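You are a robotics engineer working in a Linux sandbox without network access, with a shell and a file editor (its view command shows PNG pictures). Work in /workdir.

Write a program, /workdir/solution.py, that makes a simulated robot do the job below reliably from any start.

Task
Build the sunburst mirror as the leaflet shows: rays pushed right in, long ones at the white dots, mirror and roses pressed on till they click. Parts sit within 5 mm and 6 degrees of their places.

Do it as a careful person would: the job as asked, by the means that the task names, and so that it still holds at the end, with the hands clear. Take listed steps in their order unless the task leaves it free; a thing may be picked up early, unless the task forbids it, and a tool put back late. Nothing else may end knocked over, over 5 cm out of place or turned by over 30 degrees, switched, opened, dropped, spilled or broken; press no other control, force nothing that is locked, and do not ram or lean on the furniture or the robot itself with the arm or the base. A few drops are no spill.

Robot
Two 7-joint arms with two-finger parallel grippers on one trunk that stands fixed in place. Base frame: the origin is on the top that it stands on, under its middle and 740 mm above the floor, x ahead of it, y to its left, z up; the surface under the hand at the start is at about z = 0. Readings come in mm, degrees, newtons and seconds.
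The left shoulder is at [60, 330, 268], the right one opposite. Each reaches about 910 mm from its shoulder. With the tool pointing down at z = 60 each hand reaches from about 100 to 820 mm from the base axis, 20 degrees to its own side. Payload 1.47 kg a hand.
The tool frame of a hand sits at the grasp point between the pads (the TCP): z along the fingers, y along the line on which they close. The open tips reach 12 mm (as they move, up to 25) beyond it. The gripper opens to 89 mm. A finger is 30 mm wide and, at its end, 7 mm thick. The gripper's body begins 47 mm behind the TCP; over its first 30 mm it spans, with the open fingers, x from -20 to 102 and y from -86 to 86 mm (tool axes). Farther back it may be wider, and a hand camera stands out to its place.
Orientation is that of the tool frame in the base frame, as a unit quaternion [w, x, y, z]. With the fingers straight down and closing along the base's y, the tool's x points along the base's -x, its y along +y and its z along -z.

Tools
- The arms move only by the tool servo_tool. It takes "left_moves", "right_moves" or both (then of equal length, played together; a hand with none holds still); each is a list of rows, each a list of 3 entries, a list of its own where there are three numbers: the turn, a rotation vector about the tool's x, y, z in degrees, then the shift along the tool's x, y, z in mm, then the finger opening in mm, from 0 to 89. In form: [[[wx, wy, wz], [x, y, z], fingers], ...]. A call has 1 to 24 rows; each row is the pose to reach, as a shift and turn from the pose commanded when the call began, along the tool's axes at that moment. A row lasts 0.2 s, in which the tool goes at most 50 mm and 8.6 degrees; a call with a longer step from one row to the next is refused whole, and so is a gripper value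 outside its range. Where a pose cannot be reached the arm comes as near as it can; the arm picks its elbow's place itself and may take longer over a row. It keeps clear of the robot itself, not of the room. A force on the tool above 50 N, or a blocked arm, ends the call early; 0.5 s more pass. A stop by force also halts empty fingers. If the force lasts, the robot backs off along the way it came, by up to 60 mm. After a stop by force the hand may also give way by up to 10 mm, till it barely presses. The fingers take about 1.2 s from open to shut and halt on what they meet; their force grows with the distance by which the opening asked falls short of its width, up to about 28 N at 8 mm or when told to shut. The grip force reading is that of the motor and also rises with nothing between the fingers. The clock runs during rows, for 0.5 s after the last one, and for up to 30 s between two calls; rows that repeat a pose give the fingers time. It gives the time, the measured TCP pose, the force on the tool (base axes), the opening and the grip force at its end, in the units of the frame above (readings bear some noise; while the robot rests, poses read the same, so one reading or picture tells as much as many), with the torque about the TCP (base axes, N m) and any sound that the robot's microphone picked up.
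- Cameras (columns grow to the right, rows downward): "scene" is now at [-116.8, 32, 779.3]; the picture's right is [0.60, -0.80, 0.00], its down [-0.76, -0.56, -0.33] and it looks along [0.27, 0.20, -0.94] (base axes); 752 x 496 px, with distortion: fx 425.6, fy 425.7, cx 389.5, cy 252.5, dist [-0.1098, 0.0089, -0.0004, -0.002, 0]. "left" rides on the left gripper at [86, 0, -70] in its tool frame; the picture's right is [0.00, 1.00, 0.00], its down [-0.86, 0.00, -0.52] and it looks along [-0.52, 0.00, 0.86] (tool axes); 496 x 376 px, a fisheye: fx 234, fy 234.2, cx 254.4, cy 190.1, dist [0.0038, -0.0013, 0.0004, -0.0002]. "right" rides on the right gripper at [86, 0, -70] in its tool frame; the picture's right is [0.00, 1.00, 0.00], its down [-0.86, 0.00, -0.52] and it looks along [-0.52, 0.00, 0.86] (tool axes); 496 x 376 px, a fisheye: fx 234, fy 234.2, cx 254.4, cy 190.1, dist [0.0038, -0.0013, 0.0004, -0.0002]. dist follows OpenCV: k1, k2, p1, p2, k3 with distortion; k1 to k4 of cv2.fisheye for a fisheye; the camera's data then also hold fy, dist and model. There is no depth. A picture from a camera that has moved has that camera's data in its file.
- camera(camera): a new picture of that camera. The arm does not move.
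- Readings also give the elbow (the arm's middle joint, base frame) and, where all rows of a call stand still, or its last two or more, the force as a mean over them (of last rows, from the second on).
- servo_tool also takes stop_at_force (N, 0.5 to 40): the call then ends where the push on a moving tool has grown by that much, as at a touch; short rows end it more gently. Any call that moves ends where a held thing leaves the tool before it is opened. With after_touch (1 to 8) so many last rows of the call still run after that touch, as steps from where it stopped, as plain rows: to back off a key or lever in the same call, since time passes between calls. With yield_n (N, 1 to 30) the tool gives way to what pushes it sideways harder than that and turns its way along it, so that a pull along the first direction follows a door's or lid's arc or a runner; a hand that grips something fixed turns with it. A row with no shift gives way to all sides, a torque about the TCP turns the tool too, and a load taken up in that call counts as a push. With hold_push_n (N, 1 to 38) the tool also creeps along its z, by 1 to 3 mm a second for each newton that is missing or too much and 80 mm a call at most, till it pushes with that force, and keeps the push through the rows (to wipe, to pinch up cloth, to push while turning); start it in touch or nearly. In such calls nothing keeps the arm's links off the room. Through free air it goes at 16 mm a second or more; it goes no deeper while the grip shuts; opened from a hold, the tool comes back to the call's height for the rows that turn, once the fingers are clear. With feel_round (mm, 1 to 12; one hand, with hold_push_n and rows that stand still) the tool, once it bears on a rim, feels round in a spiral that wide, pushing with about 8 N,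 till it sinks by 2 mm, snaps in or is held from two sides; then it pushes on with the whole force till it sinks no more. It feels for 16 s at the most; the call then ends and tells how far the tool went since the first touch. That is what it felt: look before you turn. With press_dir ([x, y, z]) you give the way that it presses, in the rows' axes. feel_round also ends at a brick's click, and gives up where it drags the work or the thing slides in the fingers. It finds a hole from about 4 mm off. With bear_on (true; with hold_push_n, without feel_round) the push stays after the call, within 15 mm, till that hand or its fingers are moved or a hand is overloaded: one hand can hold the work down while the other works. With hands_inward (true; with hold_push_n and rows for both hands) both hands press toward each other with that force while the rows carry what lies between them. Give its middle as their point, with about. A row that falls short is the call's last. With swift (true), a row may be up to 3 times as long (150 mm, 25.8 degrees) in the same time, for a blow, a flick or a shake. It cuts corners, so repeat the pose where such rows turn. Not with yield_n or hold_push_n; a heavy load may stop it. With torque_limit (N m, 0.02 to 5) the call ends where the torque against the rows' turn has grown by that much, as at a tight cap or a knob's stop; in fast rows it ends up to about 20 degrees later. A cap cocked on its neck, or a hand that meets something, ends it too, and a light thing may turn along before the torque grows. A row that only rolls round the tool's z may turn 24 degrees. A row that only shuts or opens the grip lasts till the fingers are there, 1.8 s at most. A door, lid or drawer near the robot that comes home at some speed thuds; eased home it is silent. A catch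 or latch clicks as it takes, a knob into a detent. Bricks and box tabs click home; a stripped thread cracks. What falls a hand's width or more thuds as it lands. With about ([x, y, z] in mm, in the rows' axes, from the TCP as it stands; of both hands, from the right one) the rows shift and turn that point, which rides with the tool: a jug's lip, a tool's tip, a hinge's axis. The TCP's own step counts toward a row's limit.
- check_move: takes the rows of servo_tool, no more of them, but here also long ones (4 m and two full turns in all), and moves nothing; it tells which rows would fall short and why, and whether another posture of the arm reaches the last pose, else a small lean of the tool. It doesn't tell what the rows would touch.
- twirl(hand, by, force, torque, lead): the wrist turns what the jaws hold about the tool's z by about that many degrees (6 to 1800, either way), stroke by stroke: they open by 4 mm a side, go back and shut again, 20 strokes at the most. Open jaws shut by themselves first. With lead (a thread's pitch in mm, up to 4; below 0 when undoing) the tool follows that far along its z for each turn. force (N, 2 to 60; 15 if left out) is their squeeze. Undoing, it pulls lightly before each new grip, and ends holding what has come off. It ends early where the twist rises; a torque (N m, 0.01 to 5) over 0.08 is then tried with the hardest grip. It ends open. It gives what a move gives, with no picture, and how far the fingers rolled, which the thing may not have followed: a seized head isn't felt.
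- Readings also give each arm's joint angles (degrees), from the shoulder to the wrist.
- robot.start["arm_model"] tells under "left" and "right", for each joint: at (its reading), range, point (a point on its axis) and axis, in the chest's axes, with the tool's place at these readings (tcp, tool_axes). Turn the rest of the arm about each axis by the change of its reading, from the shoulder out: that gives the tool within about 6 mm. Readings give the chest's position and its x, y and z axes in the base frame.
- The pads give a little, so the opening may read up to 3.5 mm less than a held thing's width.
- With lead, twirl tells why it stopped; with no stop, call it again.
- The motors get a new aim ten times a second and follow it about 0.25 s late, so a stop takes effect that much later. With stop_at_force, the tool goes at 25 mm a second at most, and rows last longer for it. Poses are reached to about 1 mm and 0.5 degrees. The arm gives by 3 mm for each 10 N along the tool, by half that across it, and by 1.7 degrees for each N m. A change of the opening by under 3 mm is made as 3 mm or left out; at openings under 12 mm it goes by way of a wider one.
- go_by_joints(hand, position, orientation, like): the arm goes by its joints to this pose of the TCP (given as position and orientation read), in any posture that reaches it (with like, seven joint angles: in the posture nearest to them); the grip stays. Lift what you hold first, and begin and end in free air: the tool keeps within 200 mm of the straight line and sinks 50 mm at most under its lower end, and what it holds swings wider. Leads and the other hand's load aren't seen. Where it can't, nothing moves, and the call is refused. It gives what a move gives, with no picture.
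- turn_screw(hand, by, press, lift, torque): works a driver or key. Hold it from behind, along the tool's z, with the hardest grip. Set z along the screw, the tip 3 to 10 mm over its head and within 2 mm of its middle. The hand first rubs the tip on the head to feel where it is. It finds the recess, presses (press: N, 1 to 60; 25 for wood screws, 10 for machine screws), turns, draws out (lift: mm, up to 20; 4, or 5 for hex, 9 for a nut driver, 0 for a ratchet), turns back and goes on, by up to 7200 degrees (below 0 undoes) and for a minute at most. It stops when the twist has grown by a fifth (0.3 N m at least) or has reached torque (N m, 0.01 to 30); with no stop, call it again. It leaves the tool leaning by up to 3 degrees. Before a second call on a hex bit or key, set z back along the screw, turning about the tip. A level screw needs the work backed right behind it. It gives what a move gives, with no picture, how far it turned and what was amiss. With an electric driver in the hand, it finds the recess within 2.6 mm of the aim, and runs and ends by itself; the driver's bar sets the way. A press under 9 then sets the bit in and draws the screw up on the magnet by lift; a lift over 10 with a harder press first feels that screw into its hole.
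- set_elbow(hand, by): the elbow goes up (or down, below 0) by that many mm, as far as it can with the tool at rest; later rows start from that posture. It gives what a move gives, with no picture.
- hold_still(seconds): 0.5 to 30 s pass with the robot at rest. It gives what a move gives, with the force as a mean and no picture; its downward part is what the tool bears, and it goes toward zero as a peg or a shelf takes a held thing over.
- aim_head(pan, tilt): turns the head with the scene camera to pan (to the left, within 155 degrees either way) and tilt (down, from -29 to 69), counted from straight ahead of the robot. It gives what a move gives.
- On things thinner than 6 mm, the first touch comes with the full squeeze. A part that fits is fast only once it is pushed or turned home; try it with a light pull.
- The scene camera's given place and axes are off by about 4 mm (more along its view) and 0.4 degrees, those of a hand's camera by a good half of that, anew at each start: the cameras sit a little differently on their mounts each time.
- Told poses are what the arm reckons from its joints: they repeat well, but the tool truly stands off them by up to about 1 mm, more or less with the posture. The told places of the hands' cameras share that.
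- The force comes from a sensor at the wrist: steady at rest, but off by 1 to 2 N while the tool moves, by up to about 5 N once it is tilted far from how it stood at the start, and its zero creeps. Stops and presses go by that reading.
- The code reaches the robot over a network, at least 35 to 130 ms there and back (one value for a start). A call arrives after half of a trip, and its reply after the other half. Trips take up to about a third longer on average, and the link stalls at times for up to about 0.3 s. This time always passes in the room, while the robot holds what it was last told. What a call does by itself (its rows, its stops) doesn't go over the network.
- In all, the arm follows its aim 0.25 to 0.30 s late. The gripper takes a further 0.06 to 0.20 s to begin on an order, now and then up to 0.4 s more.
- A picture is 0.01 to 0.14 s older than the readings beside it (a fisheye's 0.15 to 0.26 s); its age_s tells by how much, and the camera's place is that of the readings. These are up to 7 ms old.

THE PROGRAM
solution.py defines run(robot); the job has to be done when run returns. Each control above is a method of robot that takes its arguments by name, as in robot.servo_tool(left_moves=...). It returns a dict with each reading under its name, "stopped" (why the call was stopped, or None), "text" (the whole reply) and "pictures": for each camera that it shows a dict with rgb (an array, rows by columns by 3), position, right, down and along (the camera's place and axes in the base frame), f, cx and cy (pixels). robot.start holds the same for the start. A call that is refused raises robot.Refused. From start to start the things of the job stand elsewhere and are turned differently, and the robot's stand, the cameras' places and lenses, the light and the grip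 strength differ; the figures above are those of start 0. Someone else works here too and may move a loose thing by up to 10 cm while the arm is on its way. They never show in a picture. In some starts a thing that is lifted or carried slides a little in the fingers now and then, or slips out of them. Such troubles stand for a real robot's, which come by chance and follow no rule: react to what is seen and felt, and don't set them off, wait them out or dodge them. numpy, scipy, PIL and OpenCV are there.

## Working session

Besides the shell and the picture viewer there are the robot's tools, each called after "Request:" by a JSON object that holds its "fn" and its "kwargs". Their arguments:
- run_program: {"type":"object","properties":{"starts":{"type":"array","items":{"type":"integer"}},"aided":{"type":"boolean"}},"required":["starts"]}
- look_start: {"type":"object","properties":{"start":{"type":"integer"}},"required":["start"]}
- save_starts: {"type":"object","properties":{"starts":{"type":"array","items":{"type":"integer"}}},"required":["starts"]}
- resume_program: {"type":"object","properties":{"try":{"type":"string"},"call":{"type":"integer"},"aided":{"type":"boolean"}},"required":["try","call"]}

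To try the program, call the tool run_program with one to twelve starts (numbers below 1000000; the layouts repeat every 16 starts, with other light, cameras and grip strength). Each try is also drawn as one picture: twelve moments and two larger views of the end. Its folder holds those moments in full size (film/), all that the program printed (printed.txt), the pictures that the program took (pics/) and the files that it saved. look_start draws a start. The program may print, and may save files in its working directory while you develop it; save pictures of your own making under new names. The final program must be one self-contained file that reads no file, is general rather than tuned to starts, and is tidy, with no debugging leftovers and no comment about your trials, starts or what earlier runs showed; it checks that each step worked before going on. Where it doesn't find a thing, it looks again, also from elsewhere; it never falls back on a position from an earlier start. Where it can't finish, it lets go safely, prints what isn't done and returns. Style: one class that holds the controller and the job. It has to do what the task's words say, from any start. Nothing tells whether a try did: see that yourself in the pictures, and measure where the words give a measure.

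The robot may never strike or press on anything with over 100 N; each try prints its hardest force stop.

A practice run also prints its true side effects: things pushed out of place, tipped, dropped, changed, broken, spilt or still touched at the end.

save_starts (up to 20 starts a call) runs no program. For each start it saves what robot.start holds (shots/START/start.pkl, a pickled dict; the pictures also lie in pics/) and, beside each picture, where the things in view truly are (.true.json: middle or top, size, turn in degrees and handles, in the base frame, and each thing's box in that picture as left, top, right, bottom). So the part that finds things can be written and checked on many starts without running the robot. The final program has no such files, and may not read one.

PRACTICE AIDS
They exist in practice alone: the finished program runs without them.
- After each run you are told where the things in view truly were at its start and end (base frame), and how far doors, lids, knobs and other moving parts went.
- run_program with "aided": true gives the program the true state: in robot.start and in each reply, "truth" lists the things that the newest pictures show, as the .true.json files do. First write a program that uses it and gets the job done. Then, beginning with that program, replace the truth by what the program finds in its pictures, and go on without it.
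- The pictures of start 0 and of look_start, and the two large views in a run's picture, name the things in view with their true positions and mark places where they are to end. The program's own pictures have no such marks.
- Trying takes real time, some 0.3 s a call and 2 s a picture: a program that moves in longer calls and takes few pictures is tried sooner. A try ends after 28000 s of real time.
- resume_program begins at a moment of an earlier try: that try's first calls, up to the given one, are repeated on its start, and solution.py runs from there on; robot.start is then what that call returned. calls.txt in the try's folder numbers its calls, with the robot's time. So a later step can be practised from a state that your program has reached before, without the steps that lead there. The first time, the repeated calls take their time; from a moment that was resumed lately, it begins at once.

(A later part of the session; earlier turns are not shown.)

View /tmp/v2.png

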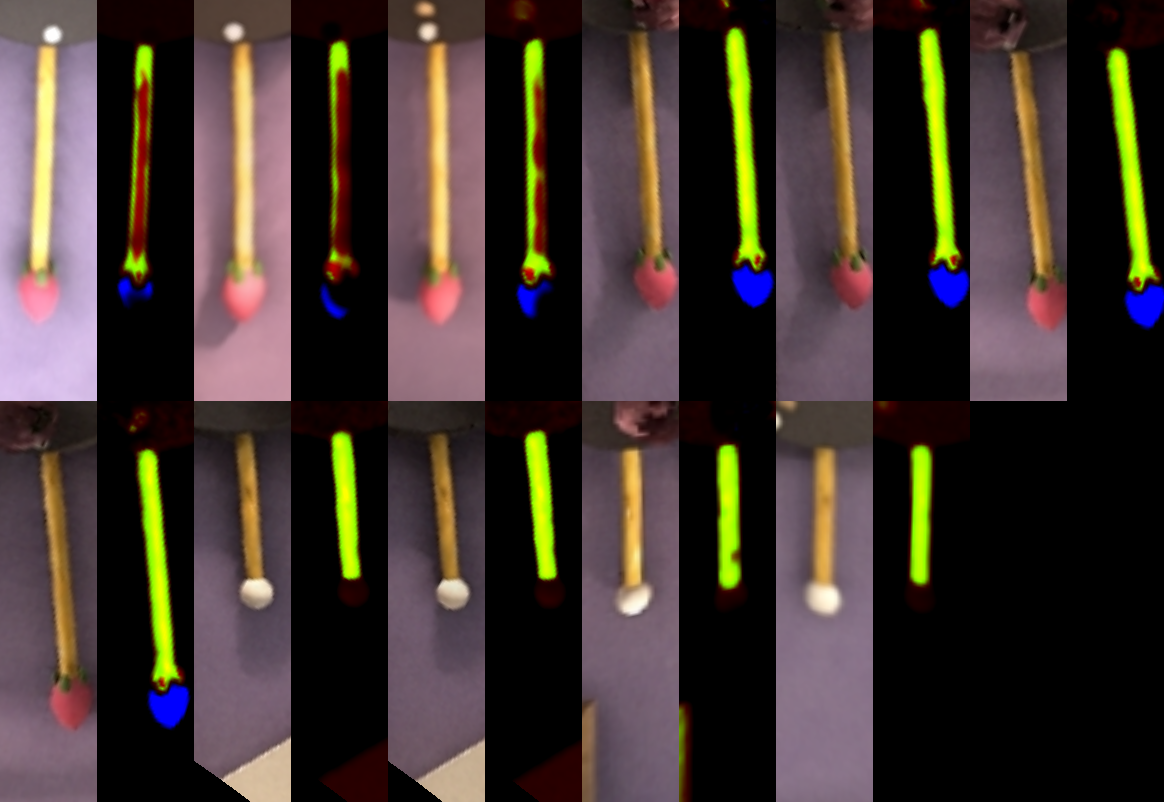

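```bash
cd /workdir; wc src/*; cat src/00_head.py src/10_geometry.py
```

```text
    82    728   4538 src/00_head.py
   328   2165  16204 src/10_geometry.py
   515   3789  28211 src/20_vision.py
  1086   6461  58589 src/30_class.py
  2011  13143 107542 total
"""Builds the sunburst mirror: six long rays, six short rays, the mirror, then three roses.

The table is surveyed with all three cameras, the hub is carried to a place where the whole star
fits, and each part is then found again close up, fitted and checked. Lengths are in mm and angles
in degrees, in the base frame unless said otherwise.
"""
from types import SimpleNamespace as Record

import cv2
import numpy as np
from scipy import ndimage
from scipy.optimize import least_squares
from scipy.spatial.transform import Rotation

HANDS = ("left", "right")
UP = np.array([0.0, 0.0, 1.0])

# The kit.
HUB_RADIUS, HUB_TOP = 66.0, 22.5
DOT_RING, DOT_Z = 60.0, 23.0
PEG_RING, PEG_TOP = 48.0, 33.0
HOLE_Z, HOLE_BOTTOM, HOLE_DEPTH = 12.3, 44.0, 22.0
FUNNEL_DEPTH, FUNNEL_SLOPE = 12.0, 0.2
ROD_RADIUS, RACK_Z, RACK_PITCH = 4.0, 18.0, 40.0
BEAD_RING, BEAD_Z = 26.7, 12.4
SOCKET_RADIUS, PETALS_Z, FALLEN_Z = 8.7, 23.5, 14.0
RAYS = {
    "long": Record(length=161.0, rod=136.0, head_at=149.0, head_radius=10.0, grip_at=82.0,
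                   rails=(37.0, 121.0), colour="pink", glare=0.2, width=8.0, opening=26, closing=0),
    "short": Record(length=106.0, rod=89.0, head_at=98.0, head_radius=8.0, grip_at=54.0,
                    rails=(25.0, 81.0), colour="white", glare=1.4, width=8.0, opening=26, closing=0),
}
ROUND = {
    "hub": Record(radius=HUB_RADIUS, height=PEG_TOP, waist=24.5, grip_z=46.5, ground=21.5, width=10.0, opening=36, closing=0),
    "mirror": Record(radius=29.0, height=11.0, waist=6.0, grip_z=25.0, ground=1.0, width=57.6, opening=72, closing=0,
                     pressing=44, hardest=38),
    "rose": Record(radius=16.5, height=29.0, waist=20.0, grip_z=27.0, ground=1.0, width=31.5, opening=48, closing=28,
                   pressing=0, hardest=17),
}
KIT = {**RAYS, **ROUND}
STAGES = ("long", "short", "mirror", "rose")
LEAFLET = Record(width=424.0, depth=202.0, ridge=137.0, height=270.0)
VASE = Record(radius=37.0, height=150.0, mouth=10.5)

# The robot. Link shapes are those of the right arm; the left arm is its mirror image.
SHOULDER = {"left": np.array([60.0, 330.0, 268.0]), "right": np.array([60.0, -330.0, 268.0])}
JOINT_SIGN = {"left": np.array([-1.0, 1, -1, 1, -1, 1, -1]), "right": np.ones(7)}
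JOINT_LOW = np.array([-175.0, -116, -175, -3, -175, -95, -175])
JOINT_HIGH = np.array([175.0, 118, 175, 181, 175, 178, 175])
JOINT_OFFSET = np.array([[0, 0, 0], [0, 0, 0], [0, 0, 293], [52.5, 0, 0], [-77.5, 0, 342.5],
                         [0, 0, 0], [-76, 0, 97.0]])
FLANGE_TO_TCP, FINGER_TIP = 150.0, 25.0
LINK_CAPSULES = [
    (0, (0, 0, -250), (0, 0, 0), 48), (0, (0, 0, -200), (0, 0, -200), 59), (0, (0, 30, -15), (0, 50, 0), 49),
    (1, (0, 85, 0), (0, 85, 110), 40), (1, (0, 55, 115), (0, 0, 125), 44),
    (1, (0, 0, 160), (0, 0, 200), 44), (2, (20, 20, -50), (45, 40, -10), 42),
    (2, (52, 0, 0), (52, -65, 0), 42), (3, (-25, -65, 30), (-77, -65, 90), 38),
    (3, (-77, 0, 100), (-77, 0, 180), 44), (4, (0, -5, -135), (0, -15, -100), 40),
    (4, (0, -60, -80), (0, -60, 0), 34), (5, (0, -10, 0), (0, 20, 0), 42),
    (5, (-76, 0, -5), (-76, 0, 70), 42), (6, (0, 0, -135), (0, 0, -95), 38),
    (6, (0, -28, -72), (0, 28, -72), 30), (6, (50, 0, -82), (88, 0, -76), 22),
    (6, (-42, 0, -92), (-42, 0, -92), 25),
]
MAST_CAPSULES = [((0, 0, 0), (0, 0, 20), 52), ((-75, 0, 70), (60, 0, 70), 30),
                 ((0, 0, 80), (-100, 0, 750), 28), ((-110, 0, 780), (-110, 0, 820), 75)]
SURVEYING = (-30.0, 0, 115, 0, 89, 0)  # all joints but the first
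PARKED = np.array([-90.0, -5, 0, 95, 0, 90, 0])
LEEWAY = np.array([0, 0, 0, 0, 27, 8])  # how much of each of the clearances may be given up at need
CAMERA_AT = np.array([86.0, 0, -70])
ARM_GIVE, GRIP_GIVE = 0.25, 0.3  # mm for each newton: the arm sideways, a held ray at its tip

# The way of working.
SAFE_Z = 60.0  # all that lies on the table is lower
LANE = 25.0  # a ray sets out this far from its place
DROOP = 20.0  # the rays of a lifted hub hang down by up to this much
OVERSHOOT = 0.2  # a ray is pushed this much past the bottom of its hole
FLATS = 8.25  # a rod that reads wider is gripped across its edges, and so is turned wrong for its hole
GOOD_FIT, WORST_FIT = 2.5, 3.2  # a ray is pushed till it is off its place by less than the first, and again from the second
ROOMY = 7.0  # a lane with less room than this is opened by sliding the hub
DETOUR = 55.0  # the cost of laying a part down to take it anew
PATIENCE = 18  # steps in a row that may pass without another part getting home
MOST_STEPS, MOST_TROUBLES = 110, 12


# ---------------------------------------------------------------- geometry

def norm(vectors):
    return np.linalg.norm(vectors, axis=-1)


def wrap(angle, period=360.0):
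    return (angle + period / 2) % period - period / 2


def heading(yaw):
    """Level unit vectors at these angles."""
    yaw = np.radians(yaw)
    return np.stack([np.cos(yaw), np.sin(yaw), np.zeros_like(yaw)], -1)


def yaw_of(vector):
    return np.degrees(np.arctan2(vector[..., 1], vector[..., 0]))


def at_height(point, z):
    return np.array([point[0], point[1], z], float)


def turn(axis, angle):
    """Rotation matrices about x (0), y (1) or z (2), for any array of angles."""
    angle = np.radians(angle)
    i, j = (axis + 1) % 3, (axis + 2) % 3
    matrix = np.zeros(np.shape(angle) + (3, 3))
    matrix[..., axis, axis] = 1
    matrix[..., i, i] = matrix[..., j, j] = np.cos(angle)
    matrix[..., j, i] = np.sin(angle)
    matrix[..., i, j] = -matrix[..., j, i]
    return matrix


def tool_down(yaw, pitch=0.0, roll=0.0):
    """Tool axes with the fingers down and the camera's side toward yaw, then leaned."""
    return turn(2, yaw) @ turn(0, 180.0) @ turn(1, pitch) @ turn(0, roll)


def segment_distance(points, start, end):
    along = np.subtract(end, start)
    offset = points - start
    share = np.clip(offset @ along / max(along @ along, 1e-9), 0, 1)
    return norm(offset - share[..., None] * along)


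def forward_kinematics(hand, joints):
    """Origins and axes of the seven links for each row of joint angles; the last is the tool."""
    angles = np.atleast_2d(joints) * JOINT_SIGN[hand]
    origin, axes = np.tile(SHOULDER[hand], (len(angles), 1)), np.eye(3)
    origins, frames = [], []
    for j in range(7):
        origin = origin + axes @ JOINT_OFFSET[j]
        axes = axes @ turn(1 if j % 2 else 2, angles[:, j])
        origins.append(origin)
        frames.append(axes)
    origins[-1] = origin + FLANGE_TO_TCP * axes[:, :, 2]
    frames[-1] = axes * [-1, -1, 1]
    return np.stack(origins, 1), np.stack(frames, 1)


def inverse_kinematics(hand, position, axes):
    """All postures that put the tool at this pose, for a sweep of the last joint."""
    q7 = np.arange(-162.0, 163, 6)
    wrist_axes = (axes * [-1, -1, 1]) @ turn(2, -q7)
    wrist = position - FLANGE_TO_TCP * axes[:, 2] - wrist_axes @ JOINT_OFFSET[6]
    back = np.einsum("nji,nj->ni", wrist_axes, SHOULDER[hand] - wrist)
    upper, fore = JOINT_OFFSET[2] + JOINT_OFFSET[3], JOINT_OFFSET[4]
    straight = np.arctan2(upper[0], upper[2]) - np.arctan2(fore[0], fore[2])
    found = []
    with np.errstate(invalid="ignore"):
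        bend = (norm(back) ** 2 - upper @ upper - fore @ fore) / (2 * norm(upper) * norm(fore))
        q4 = np.degrees(np.arccos(bend) + straight)
        arm = turn(1, -q4) @ -upper - fore
        spread = np.arccos(arm[:, 2] / np.hypot(back[:, 0], back[:, 2]))
        for wrist_side in (1, -1):
            q6 = np.degrees(np.arctan2(-back[:, 0], back[:, 2]) + wrist_side * spread)
            q5 = -yaw_of(np.einsum("nij,nj->ni", turn(1, q6), back) * np.sign(arm[:, :1]))
            top = wrist_axes @ turn(1, -q6) @ turn(2, -q5) @ turn(1, -q4)
            for side in (1, -1):
                q1, q3 = yaw_of(side * top[:, :, 2]), yaw_of(side * top[:, 2] * [-1, 1, 0])
                q2 = side * np.degrees(np.arccos(top[:, 2, 2]))
                found.append(np.stack([q1, q2, q3, q4, q5, q6, q7], 1))
        joints = wrap(np.concatenate(found) * JOINT_SIGN[hand])
        return joints[joint_room(joints) > 0]


def joint_room(joints):
    """Degrees to spare before a joint comes near its end or the elbow near straight."""
    room = np.minimum(joints - JOINT_LOW, JOINT_HIGH - joints).min(-1) - 8
    return np.minimum(room, 2 * (joints[..., 3] - 40))


def wrist_side(joints):
    """Which way round the wrist is: 0 as a rule, else 1 or -1. It can't change over with a load held upright."""
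    return np.where(joints[..., 5] > 0, 0, np.sign(joints[..., 4]))


def follow(hand, joints, position, axes):
    """The postures in which a short straight tool move ends: the least change of the joints."""
    for _ in range(2):
        origins, frames = forward_kinematics(hand, joints)
        spin = np.stack([frames[:, j, :, 1 if j % 2 else 2] for j in range(7)], 1)
        spin = spin * JOINT_SIGN[hand][:, None]
        rates = np.concatenate([np.cross(spin, origins[:, -1:] - origins), 200 * spin], 2)
        twist = Rotation.from_matrix(axes @ frames[:, -1].transpose(0, 2, 1)).as_rotvec()
        error = np.concatenate([position - origins[:, -1], 200 * twist], 1)[..., None]
        step = rates @ np.linalg.solve(rates.transpose(0, 2, 1) @ rates + 9 * np.eye(6), error)
        joints = joints + np.degrees(step[..., 0])
    return joints


def find_route(start, goal, clear, steady, random, rounds, direct):
    """Postures that lead from start to goal by clear, straight legs, or None. Two random trees grow till they meet."""
    def joined(first, second):
        way = np.linspace(first, second, int(norm(second - first) / 3.5) + 3)
        return clear(way[2::8]).all() and clear(way).all()

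    if direct and joined(start, goal):
        return [goal]
    trees = [[start]], [[goal]]  # each branch lists the postures that lead to its tip
    for _ in range(rounds):
        for tree, other in (trees, trees[::-1]):
            tips = np.array([branch[-1] for branch in tree])
            aims = random.choice([branch[-1] for branch in other], 60)
            aims = aims + random.normal(0, 1, (60, 7)) * random.choice([10, 50, 150, 400], (60, 1))
            roots = all_distances(aims, tips).argmin(1)
            steps = aims - tips[roots]
            shoots = tips[roots] + steps * random.uniform(8, 45, (60, 1)) / norm(steps)[:, None]
            shoots[:40] += np.clip(steady(shoots[:40]) - shoots[:40], -12, 12)
            grown = clear(np.linspace(tips[roots], shoots, 4)[1:].reshape(-1, 7)).reshape(3, -1).all(0)
            tree += [tree[root] + [shoot] for root, shoot in zip(roots[grown], shoots[grown])]
        gaps = all_distances(*(np.array([branch[-1] for branch in tree]) for tree in trees))
        for i in np.argsort(gaps.min(1) * random.uniform(1, 1.5, len(gaps)))[:6]:
            out, back = trees[0][i], trees[1][gaps[i].argmin()]
            if not joined(out[-1], back[-1]):
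                continue
            nodes, route = out + back[::-1], [0]
            while route[-1] not in (None, len(nodes) - 1):
                ahead = range(len(nodes) - 1 if direct or route[-1] else len(nodes) // 2, route[-1], -1)
                route.append(next((k for k in ahead if joined(nodes[route[-1]], nodes[k])), None))
            if route[-1]:
                return [nodes[k] for k in route[1:]]
    return None


def capsule_balls(start, end, radius):
    count = int(np.ceil(norm(np.subtract(end, start)) / 43)) + 1
    return [(*centre, radius) for centre in np.linspace(start, end, count)]


def arm_balls(hand, opening, load=()):
    """Balls that fill an arm and its load, each with its link and the gaps it is to keep."""
    half, drawn = opening / 2, FINGER_TIP - finger_reach(opening)
    rows = [(link, *ball, 22 if link < 4 else 12, 22)
            for link, *capsule in LINK_CAPSULES for ball in capsule_balls(*capsule)]
    rows += [(6, 0, side * (half + y), z, 17, 3, own_gap)
             for side in (1, -1) for y, z, own_gap in ((-4, 8 - drawn, 14), (4, -22 - drawn, 16), (26, -54, 22))]
    rows += [(6, 0, side * y, z, 0, -50, own_gap)  # the robot keeps room for its fingers as if they were wide open
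             for side in (1, -1) for y, z, own_gap in ((25, 3, 46), (61, -54, 36), (29, -71, 56))]
    rows += [(6, *ball, 0, 0) for ball in load]
    rows = np.array(rows)
    return Record(link=rows[:, 0].astype(int), centre=rows[:, 1:4] * np.where(rows[:, :1] < 6, [1, JOINT_SIGN[hand][0], 1], 1),
                  radius=rows[:, 4], gap=rows[:, 5], own_gap=rows[:, 6])


def place_balls(hand, joints, balls):
    origins, frames = forward_kinematics(hand, joints)
    return origins[:, balls.link] + np.einsum("nbij,bj->nbi", frames[:, balls.link], balls.centre)


def all_distances(first, second):
    """Distances between each of the first points and each of the second."""
    square = (first ** 2).sum(-1)[..., None] + (second ** 2).sum(-1)[..., None, :]
    return np.sqrt(np.abs(square - 2 * first @ np.swapaxes(second, -1, -2)))


def arm_clearance(hand, centres, balls, other_joints):
    """For each placing of an arm's balls, the mm to spare toward its own links and toward the other arm."""
    other = HANDS[hand == "left"]
    others, size = arm_balls(other, 89), balls.radius + balls.own_gap
    to_other = all_distances(centres, place_balls(other, other_joints, others)[0]) - size[:, None]
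    near, far = balls.link <= 3, balls.link >= 4
    apart = balls.link[far] - balls.link[near, None]
    extra = np.select([apart > 3, (apart == 3) & (balls.link[far] == 4)], [0, 14], -1000)
    to_own = all_distances(centres[:, near], centres[:, far]) - balls.radius[near, None] - size[far] - extra
    return np.minimum(to_own.min((1, 2)), (to_other - others.radius - 12 * (others.link > 0)).min((1, 2)))


def finger_reach(opening):
    """How far the finger tips stand beyond the TCP; they draw back as they open."""
    return np.interp(opening, [0, 40, 58, 75, 89], [FINGER_TIP, FINGER_TIP, 23.5, 19.5, 13])


def finger_balls(opening):
    """Balls (x, y, z, radius in the tool frame) that fill the two fingers."""
    half, tip = opening / 2, finger_reach(opening)
    balls = [(x, half + 3.5, tip - 4, 4) for x in (-11.5, -4, 4, 11.5)]
    balls += [(x, half + 6, tip - 23, 6.5) for x in (-9, 0, 9)]
    balls += [(x, half + 8, tip - 45, 10) for x in (-6, 6)] + [(0, half + 26, -54, 18)]
    return np.concatenate([balls, np.multiply(balls, [1, -1, 1, 1])])


def leaflet_distance(leaflet, points):
    """Distance from the tent-shaped leaflet, below zero inside it."""
    back, side, z = np.moveaxis((points - leaflet.foot) @ turn(2, leaflet.yaw), -1, 0)
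    rear = LEAFLET.depth - LEAFLET.ridge
    faces = np.max([(LEAFLET.ridge * z - LEAFLET.height * back) / np.hypot(LEAFLET.ridge, LEAFLET.height),
                    (rear * z + LEAFLET.height * (back - LEAFLET.depth)) / np.hypot(rear, LEAFLET.height),
                    z - LEAFLET.height], 0)
    ends = np.abs(side) - LEAFLET.width / 2
    return np.where(np.minimum(faces, ends) > 0, np.hypot(faces, ends), np.maximum(faces, ends))


def table_inset(table, points):
    """How far points lie inside the table's edges, below zero beyond them."""
    local = ((points - table.centre) @ turn(2, table.yaw))[..., :2]
    return (table.half - np.abs(local)).min(-1)


def outline(part):
    """A part as upright slabs with round ends: (start, end, radius, top), in the plane."""
    if part.kind in ROUND:
        shape, centre = ROUND[part.kind], part.at[:2]
        return [(centre, centre, shape.radius, HUB_TOP if part.kind == "hub" else part.at[2] + shape.height)]
    ray = RAYS[part.kind]
    head = part.at + ray.head_at * part.axis
    return [(part.at[:2], head[:2], ROD_RADIUS, head[2] + ROD_RADIUS),
            (head[:2], head[:2], ray.head_radius + 1, head[2] + ray.head_radius)]


def lane(seat):
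    """The slabs over which a ray and the fingers pass on the way to its seat."""
    ray = RAYS[seat.kind]
    spans = (0, ray.rod, ROD_RADIUS), (ray.head_at, ray.head_at + LANE, ray.head_radius + 1), (ray.grip_at, ray.grip_at + LANE, 21)
    return [((seat.at + start * seat.axis)[:2], (seat.at + end * seat.axis)[:2], radius, 0) for start, end, radius in spans]


def hub_shift(first, second):
    """About how far apart the rays of two hubs lie."""
    return norm(first.at - second.at) + 2.5 * abs(wrap(first.yaw - second.yaw, 60))


def slab_distance(slabs, points):
    """Distance in the plane from the nearest slab."""
    distance = np.full(points.shape[:-1], 1000.0)
    for start, end, radius, _ in slabs:
        distance = np.minimum(distance, segment_distance(points[..., :2], start, end) - radius)
    return distance


def finger_gap(slabs, position, axes, opening):
    """The least distance between the fingers and any slab."""
    balls = finger_balls(opening)
    centres = position + balls[:, :3] @ axes.T
    return min([(np.maximum(segment_distance(centres[:, :2], start, end) - radius, centres[:, 2] - top) - balls[:, 3]).min()
                for start, end, radius, top in slabs if segment_distance(position[:2], start, end) < radius + 90], default=50)


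def middle_of(part):
    return part.at + part.axis * RAYS[part.kind].length / 2 if part.kind in RAYS else part.at


def has_fallen(part):
    return part.kind == "rose" and part.axis[2] < 0.9


def part_balls(part):
    """Balls (x, y, z, radius) that fill a part."""
    if part.kind in RAYS:
        ray = RAYS[part.kind]
        rod = [(*(part.at + along * part.axis), 6) for along in np.linspace(5, ray.rod - 15, 5)]
        return np.array(rod + [(*(part.at + ray.head_at * part.axis), ray.head_radius + 2)])
    if part.kind == "rose":
        petals = part.at + ROUND["rose"].waist * UP
        return np.array([(*petals, 17), (*(petals - 13 * part.axis), 9)])
    rim = ROUND[part.kind].radius - 9
    return np.array([(*(part.at + 10 * UP + rim * way), 10) for way in heading(np.arange(0, 360, 30 if rim > 30 else 60))])


def cheapest(plans, goals=None):
    """The cheapest of these plans or None; with goals, of those that lead on to one, its cost included."""
    if goals:
        plans = {key: Record(**{**vars(plans[key]), "cost": plans[key].cost + goals[key].cost}, goal=goals[key])
                 for key in plans if key in goals}
    return min(plans.values(), key=lambda plan: plan.cost, default=None)


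def grasp_styles(part):
    """Ways to hold a part. Only plain ones serve for fitting it; those of one family hold it alike.

    A fallen rose is taken with the tool leaning one way, and laid down with it leaning the other way.
    """
    if part.kind in RAYS:
        styles = [Record(spin=spin, pitch=pitch, roll=roll, slide=slide, family=(spin, pitch),
                         plain=not (roll or slide) and abs(pitch) < 20,
                         cost=spin / 180 * 10 + abs(roll) * 0.9 + abs(pitch) * 0.6 + abs(slide) * 0.6)
                  for spin in (0, 180) for pitch in (0, 15, -15, 30, -30) for roll in (0, 10, -10, 20, -20)
                  for slide in (0, 25, -25) if not (slide and roll)]
    elif has_fallen(part):
        styles = [Record(spin=yaw_of(part.axis) - part.yaw + spin, pitch=first, roll=0, slide=0, family=0, plain=False,
                         righting=second - first, cost=140 - 2 * abs(second - first))
                  for spin, first, second in ((0, -24, 42), (0, -12, 42), (0, 0, 42), (180, 42, -24), (180, 28, -24))]
    else:
        styles = [Record(spin=spin, pitch=pitch, roll=0, slide=0, family=0, plain=not pitch, cost=abs(pitch) * 0.7)
                  for spin in range(0, 360, 30) for pitch in (0, 14, -14, 28, -28, 42, -42)]
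    return sorted(styles, key=lambda style: style.cost)


def grasp_pose(part, style):
    """The tool's position and axes for holding a part in this style, with the finger tips off the ground."""
    if part.kind in RAYS:
        forward = part.axis * (1 if style.spin else -1)
        axes = tool_down(yaw_of(forward), np.degrees(np.arcsin(forward[2])), style.roll) @ turn(1, style.pitch)
        contact = part.at + (RAYS[part.kind].grip_at + style.slide) * part.axis
        depth, ground, opening = FINGER_TIP - 8, 1.0, 18
    else:
        shape = ROUND[part.kind]
        axes = tool_down(part.yaw + style.spin, style.pitch)
        contact = part.at + shape.waist * UP + (0 if has_fallen(part) else 7) * np.sign(style.pitch) * axes[:, 0]
        depth, ground, opening = shape.grip_z - shape.waist, max(part.at[2], 0) + shape.ground, shape.width
    lowest = (finger_reach(opening) - depth) * -axes[2, 2] + 15 * abs(axes[2, 0]) + (opening / 2 + 7) * abs(axes[2, 1])
    depth += max(ground - (contact[2] - lowest), 0) / -axes[2, 2]
    return (contact - depth * axes[:, 2], axes) if depth <= finger_reach(opening) else None
```

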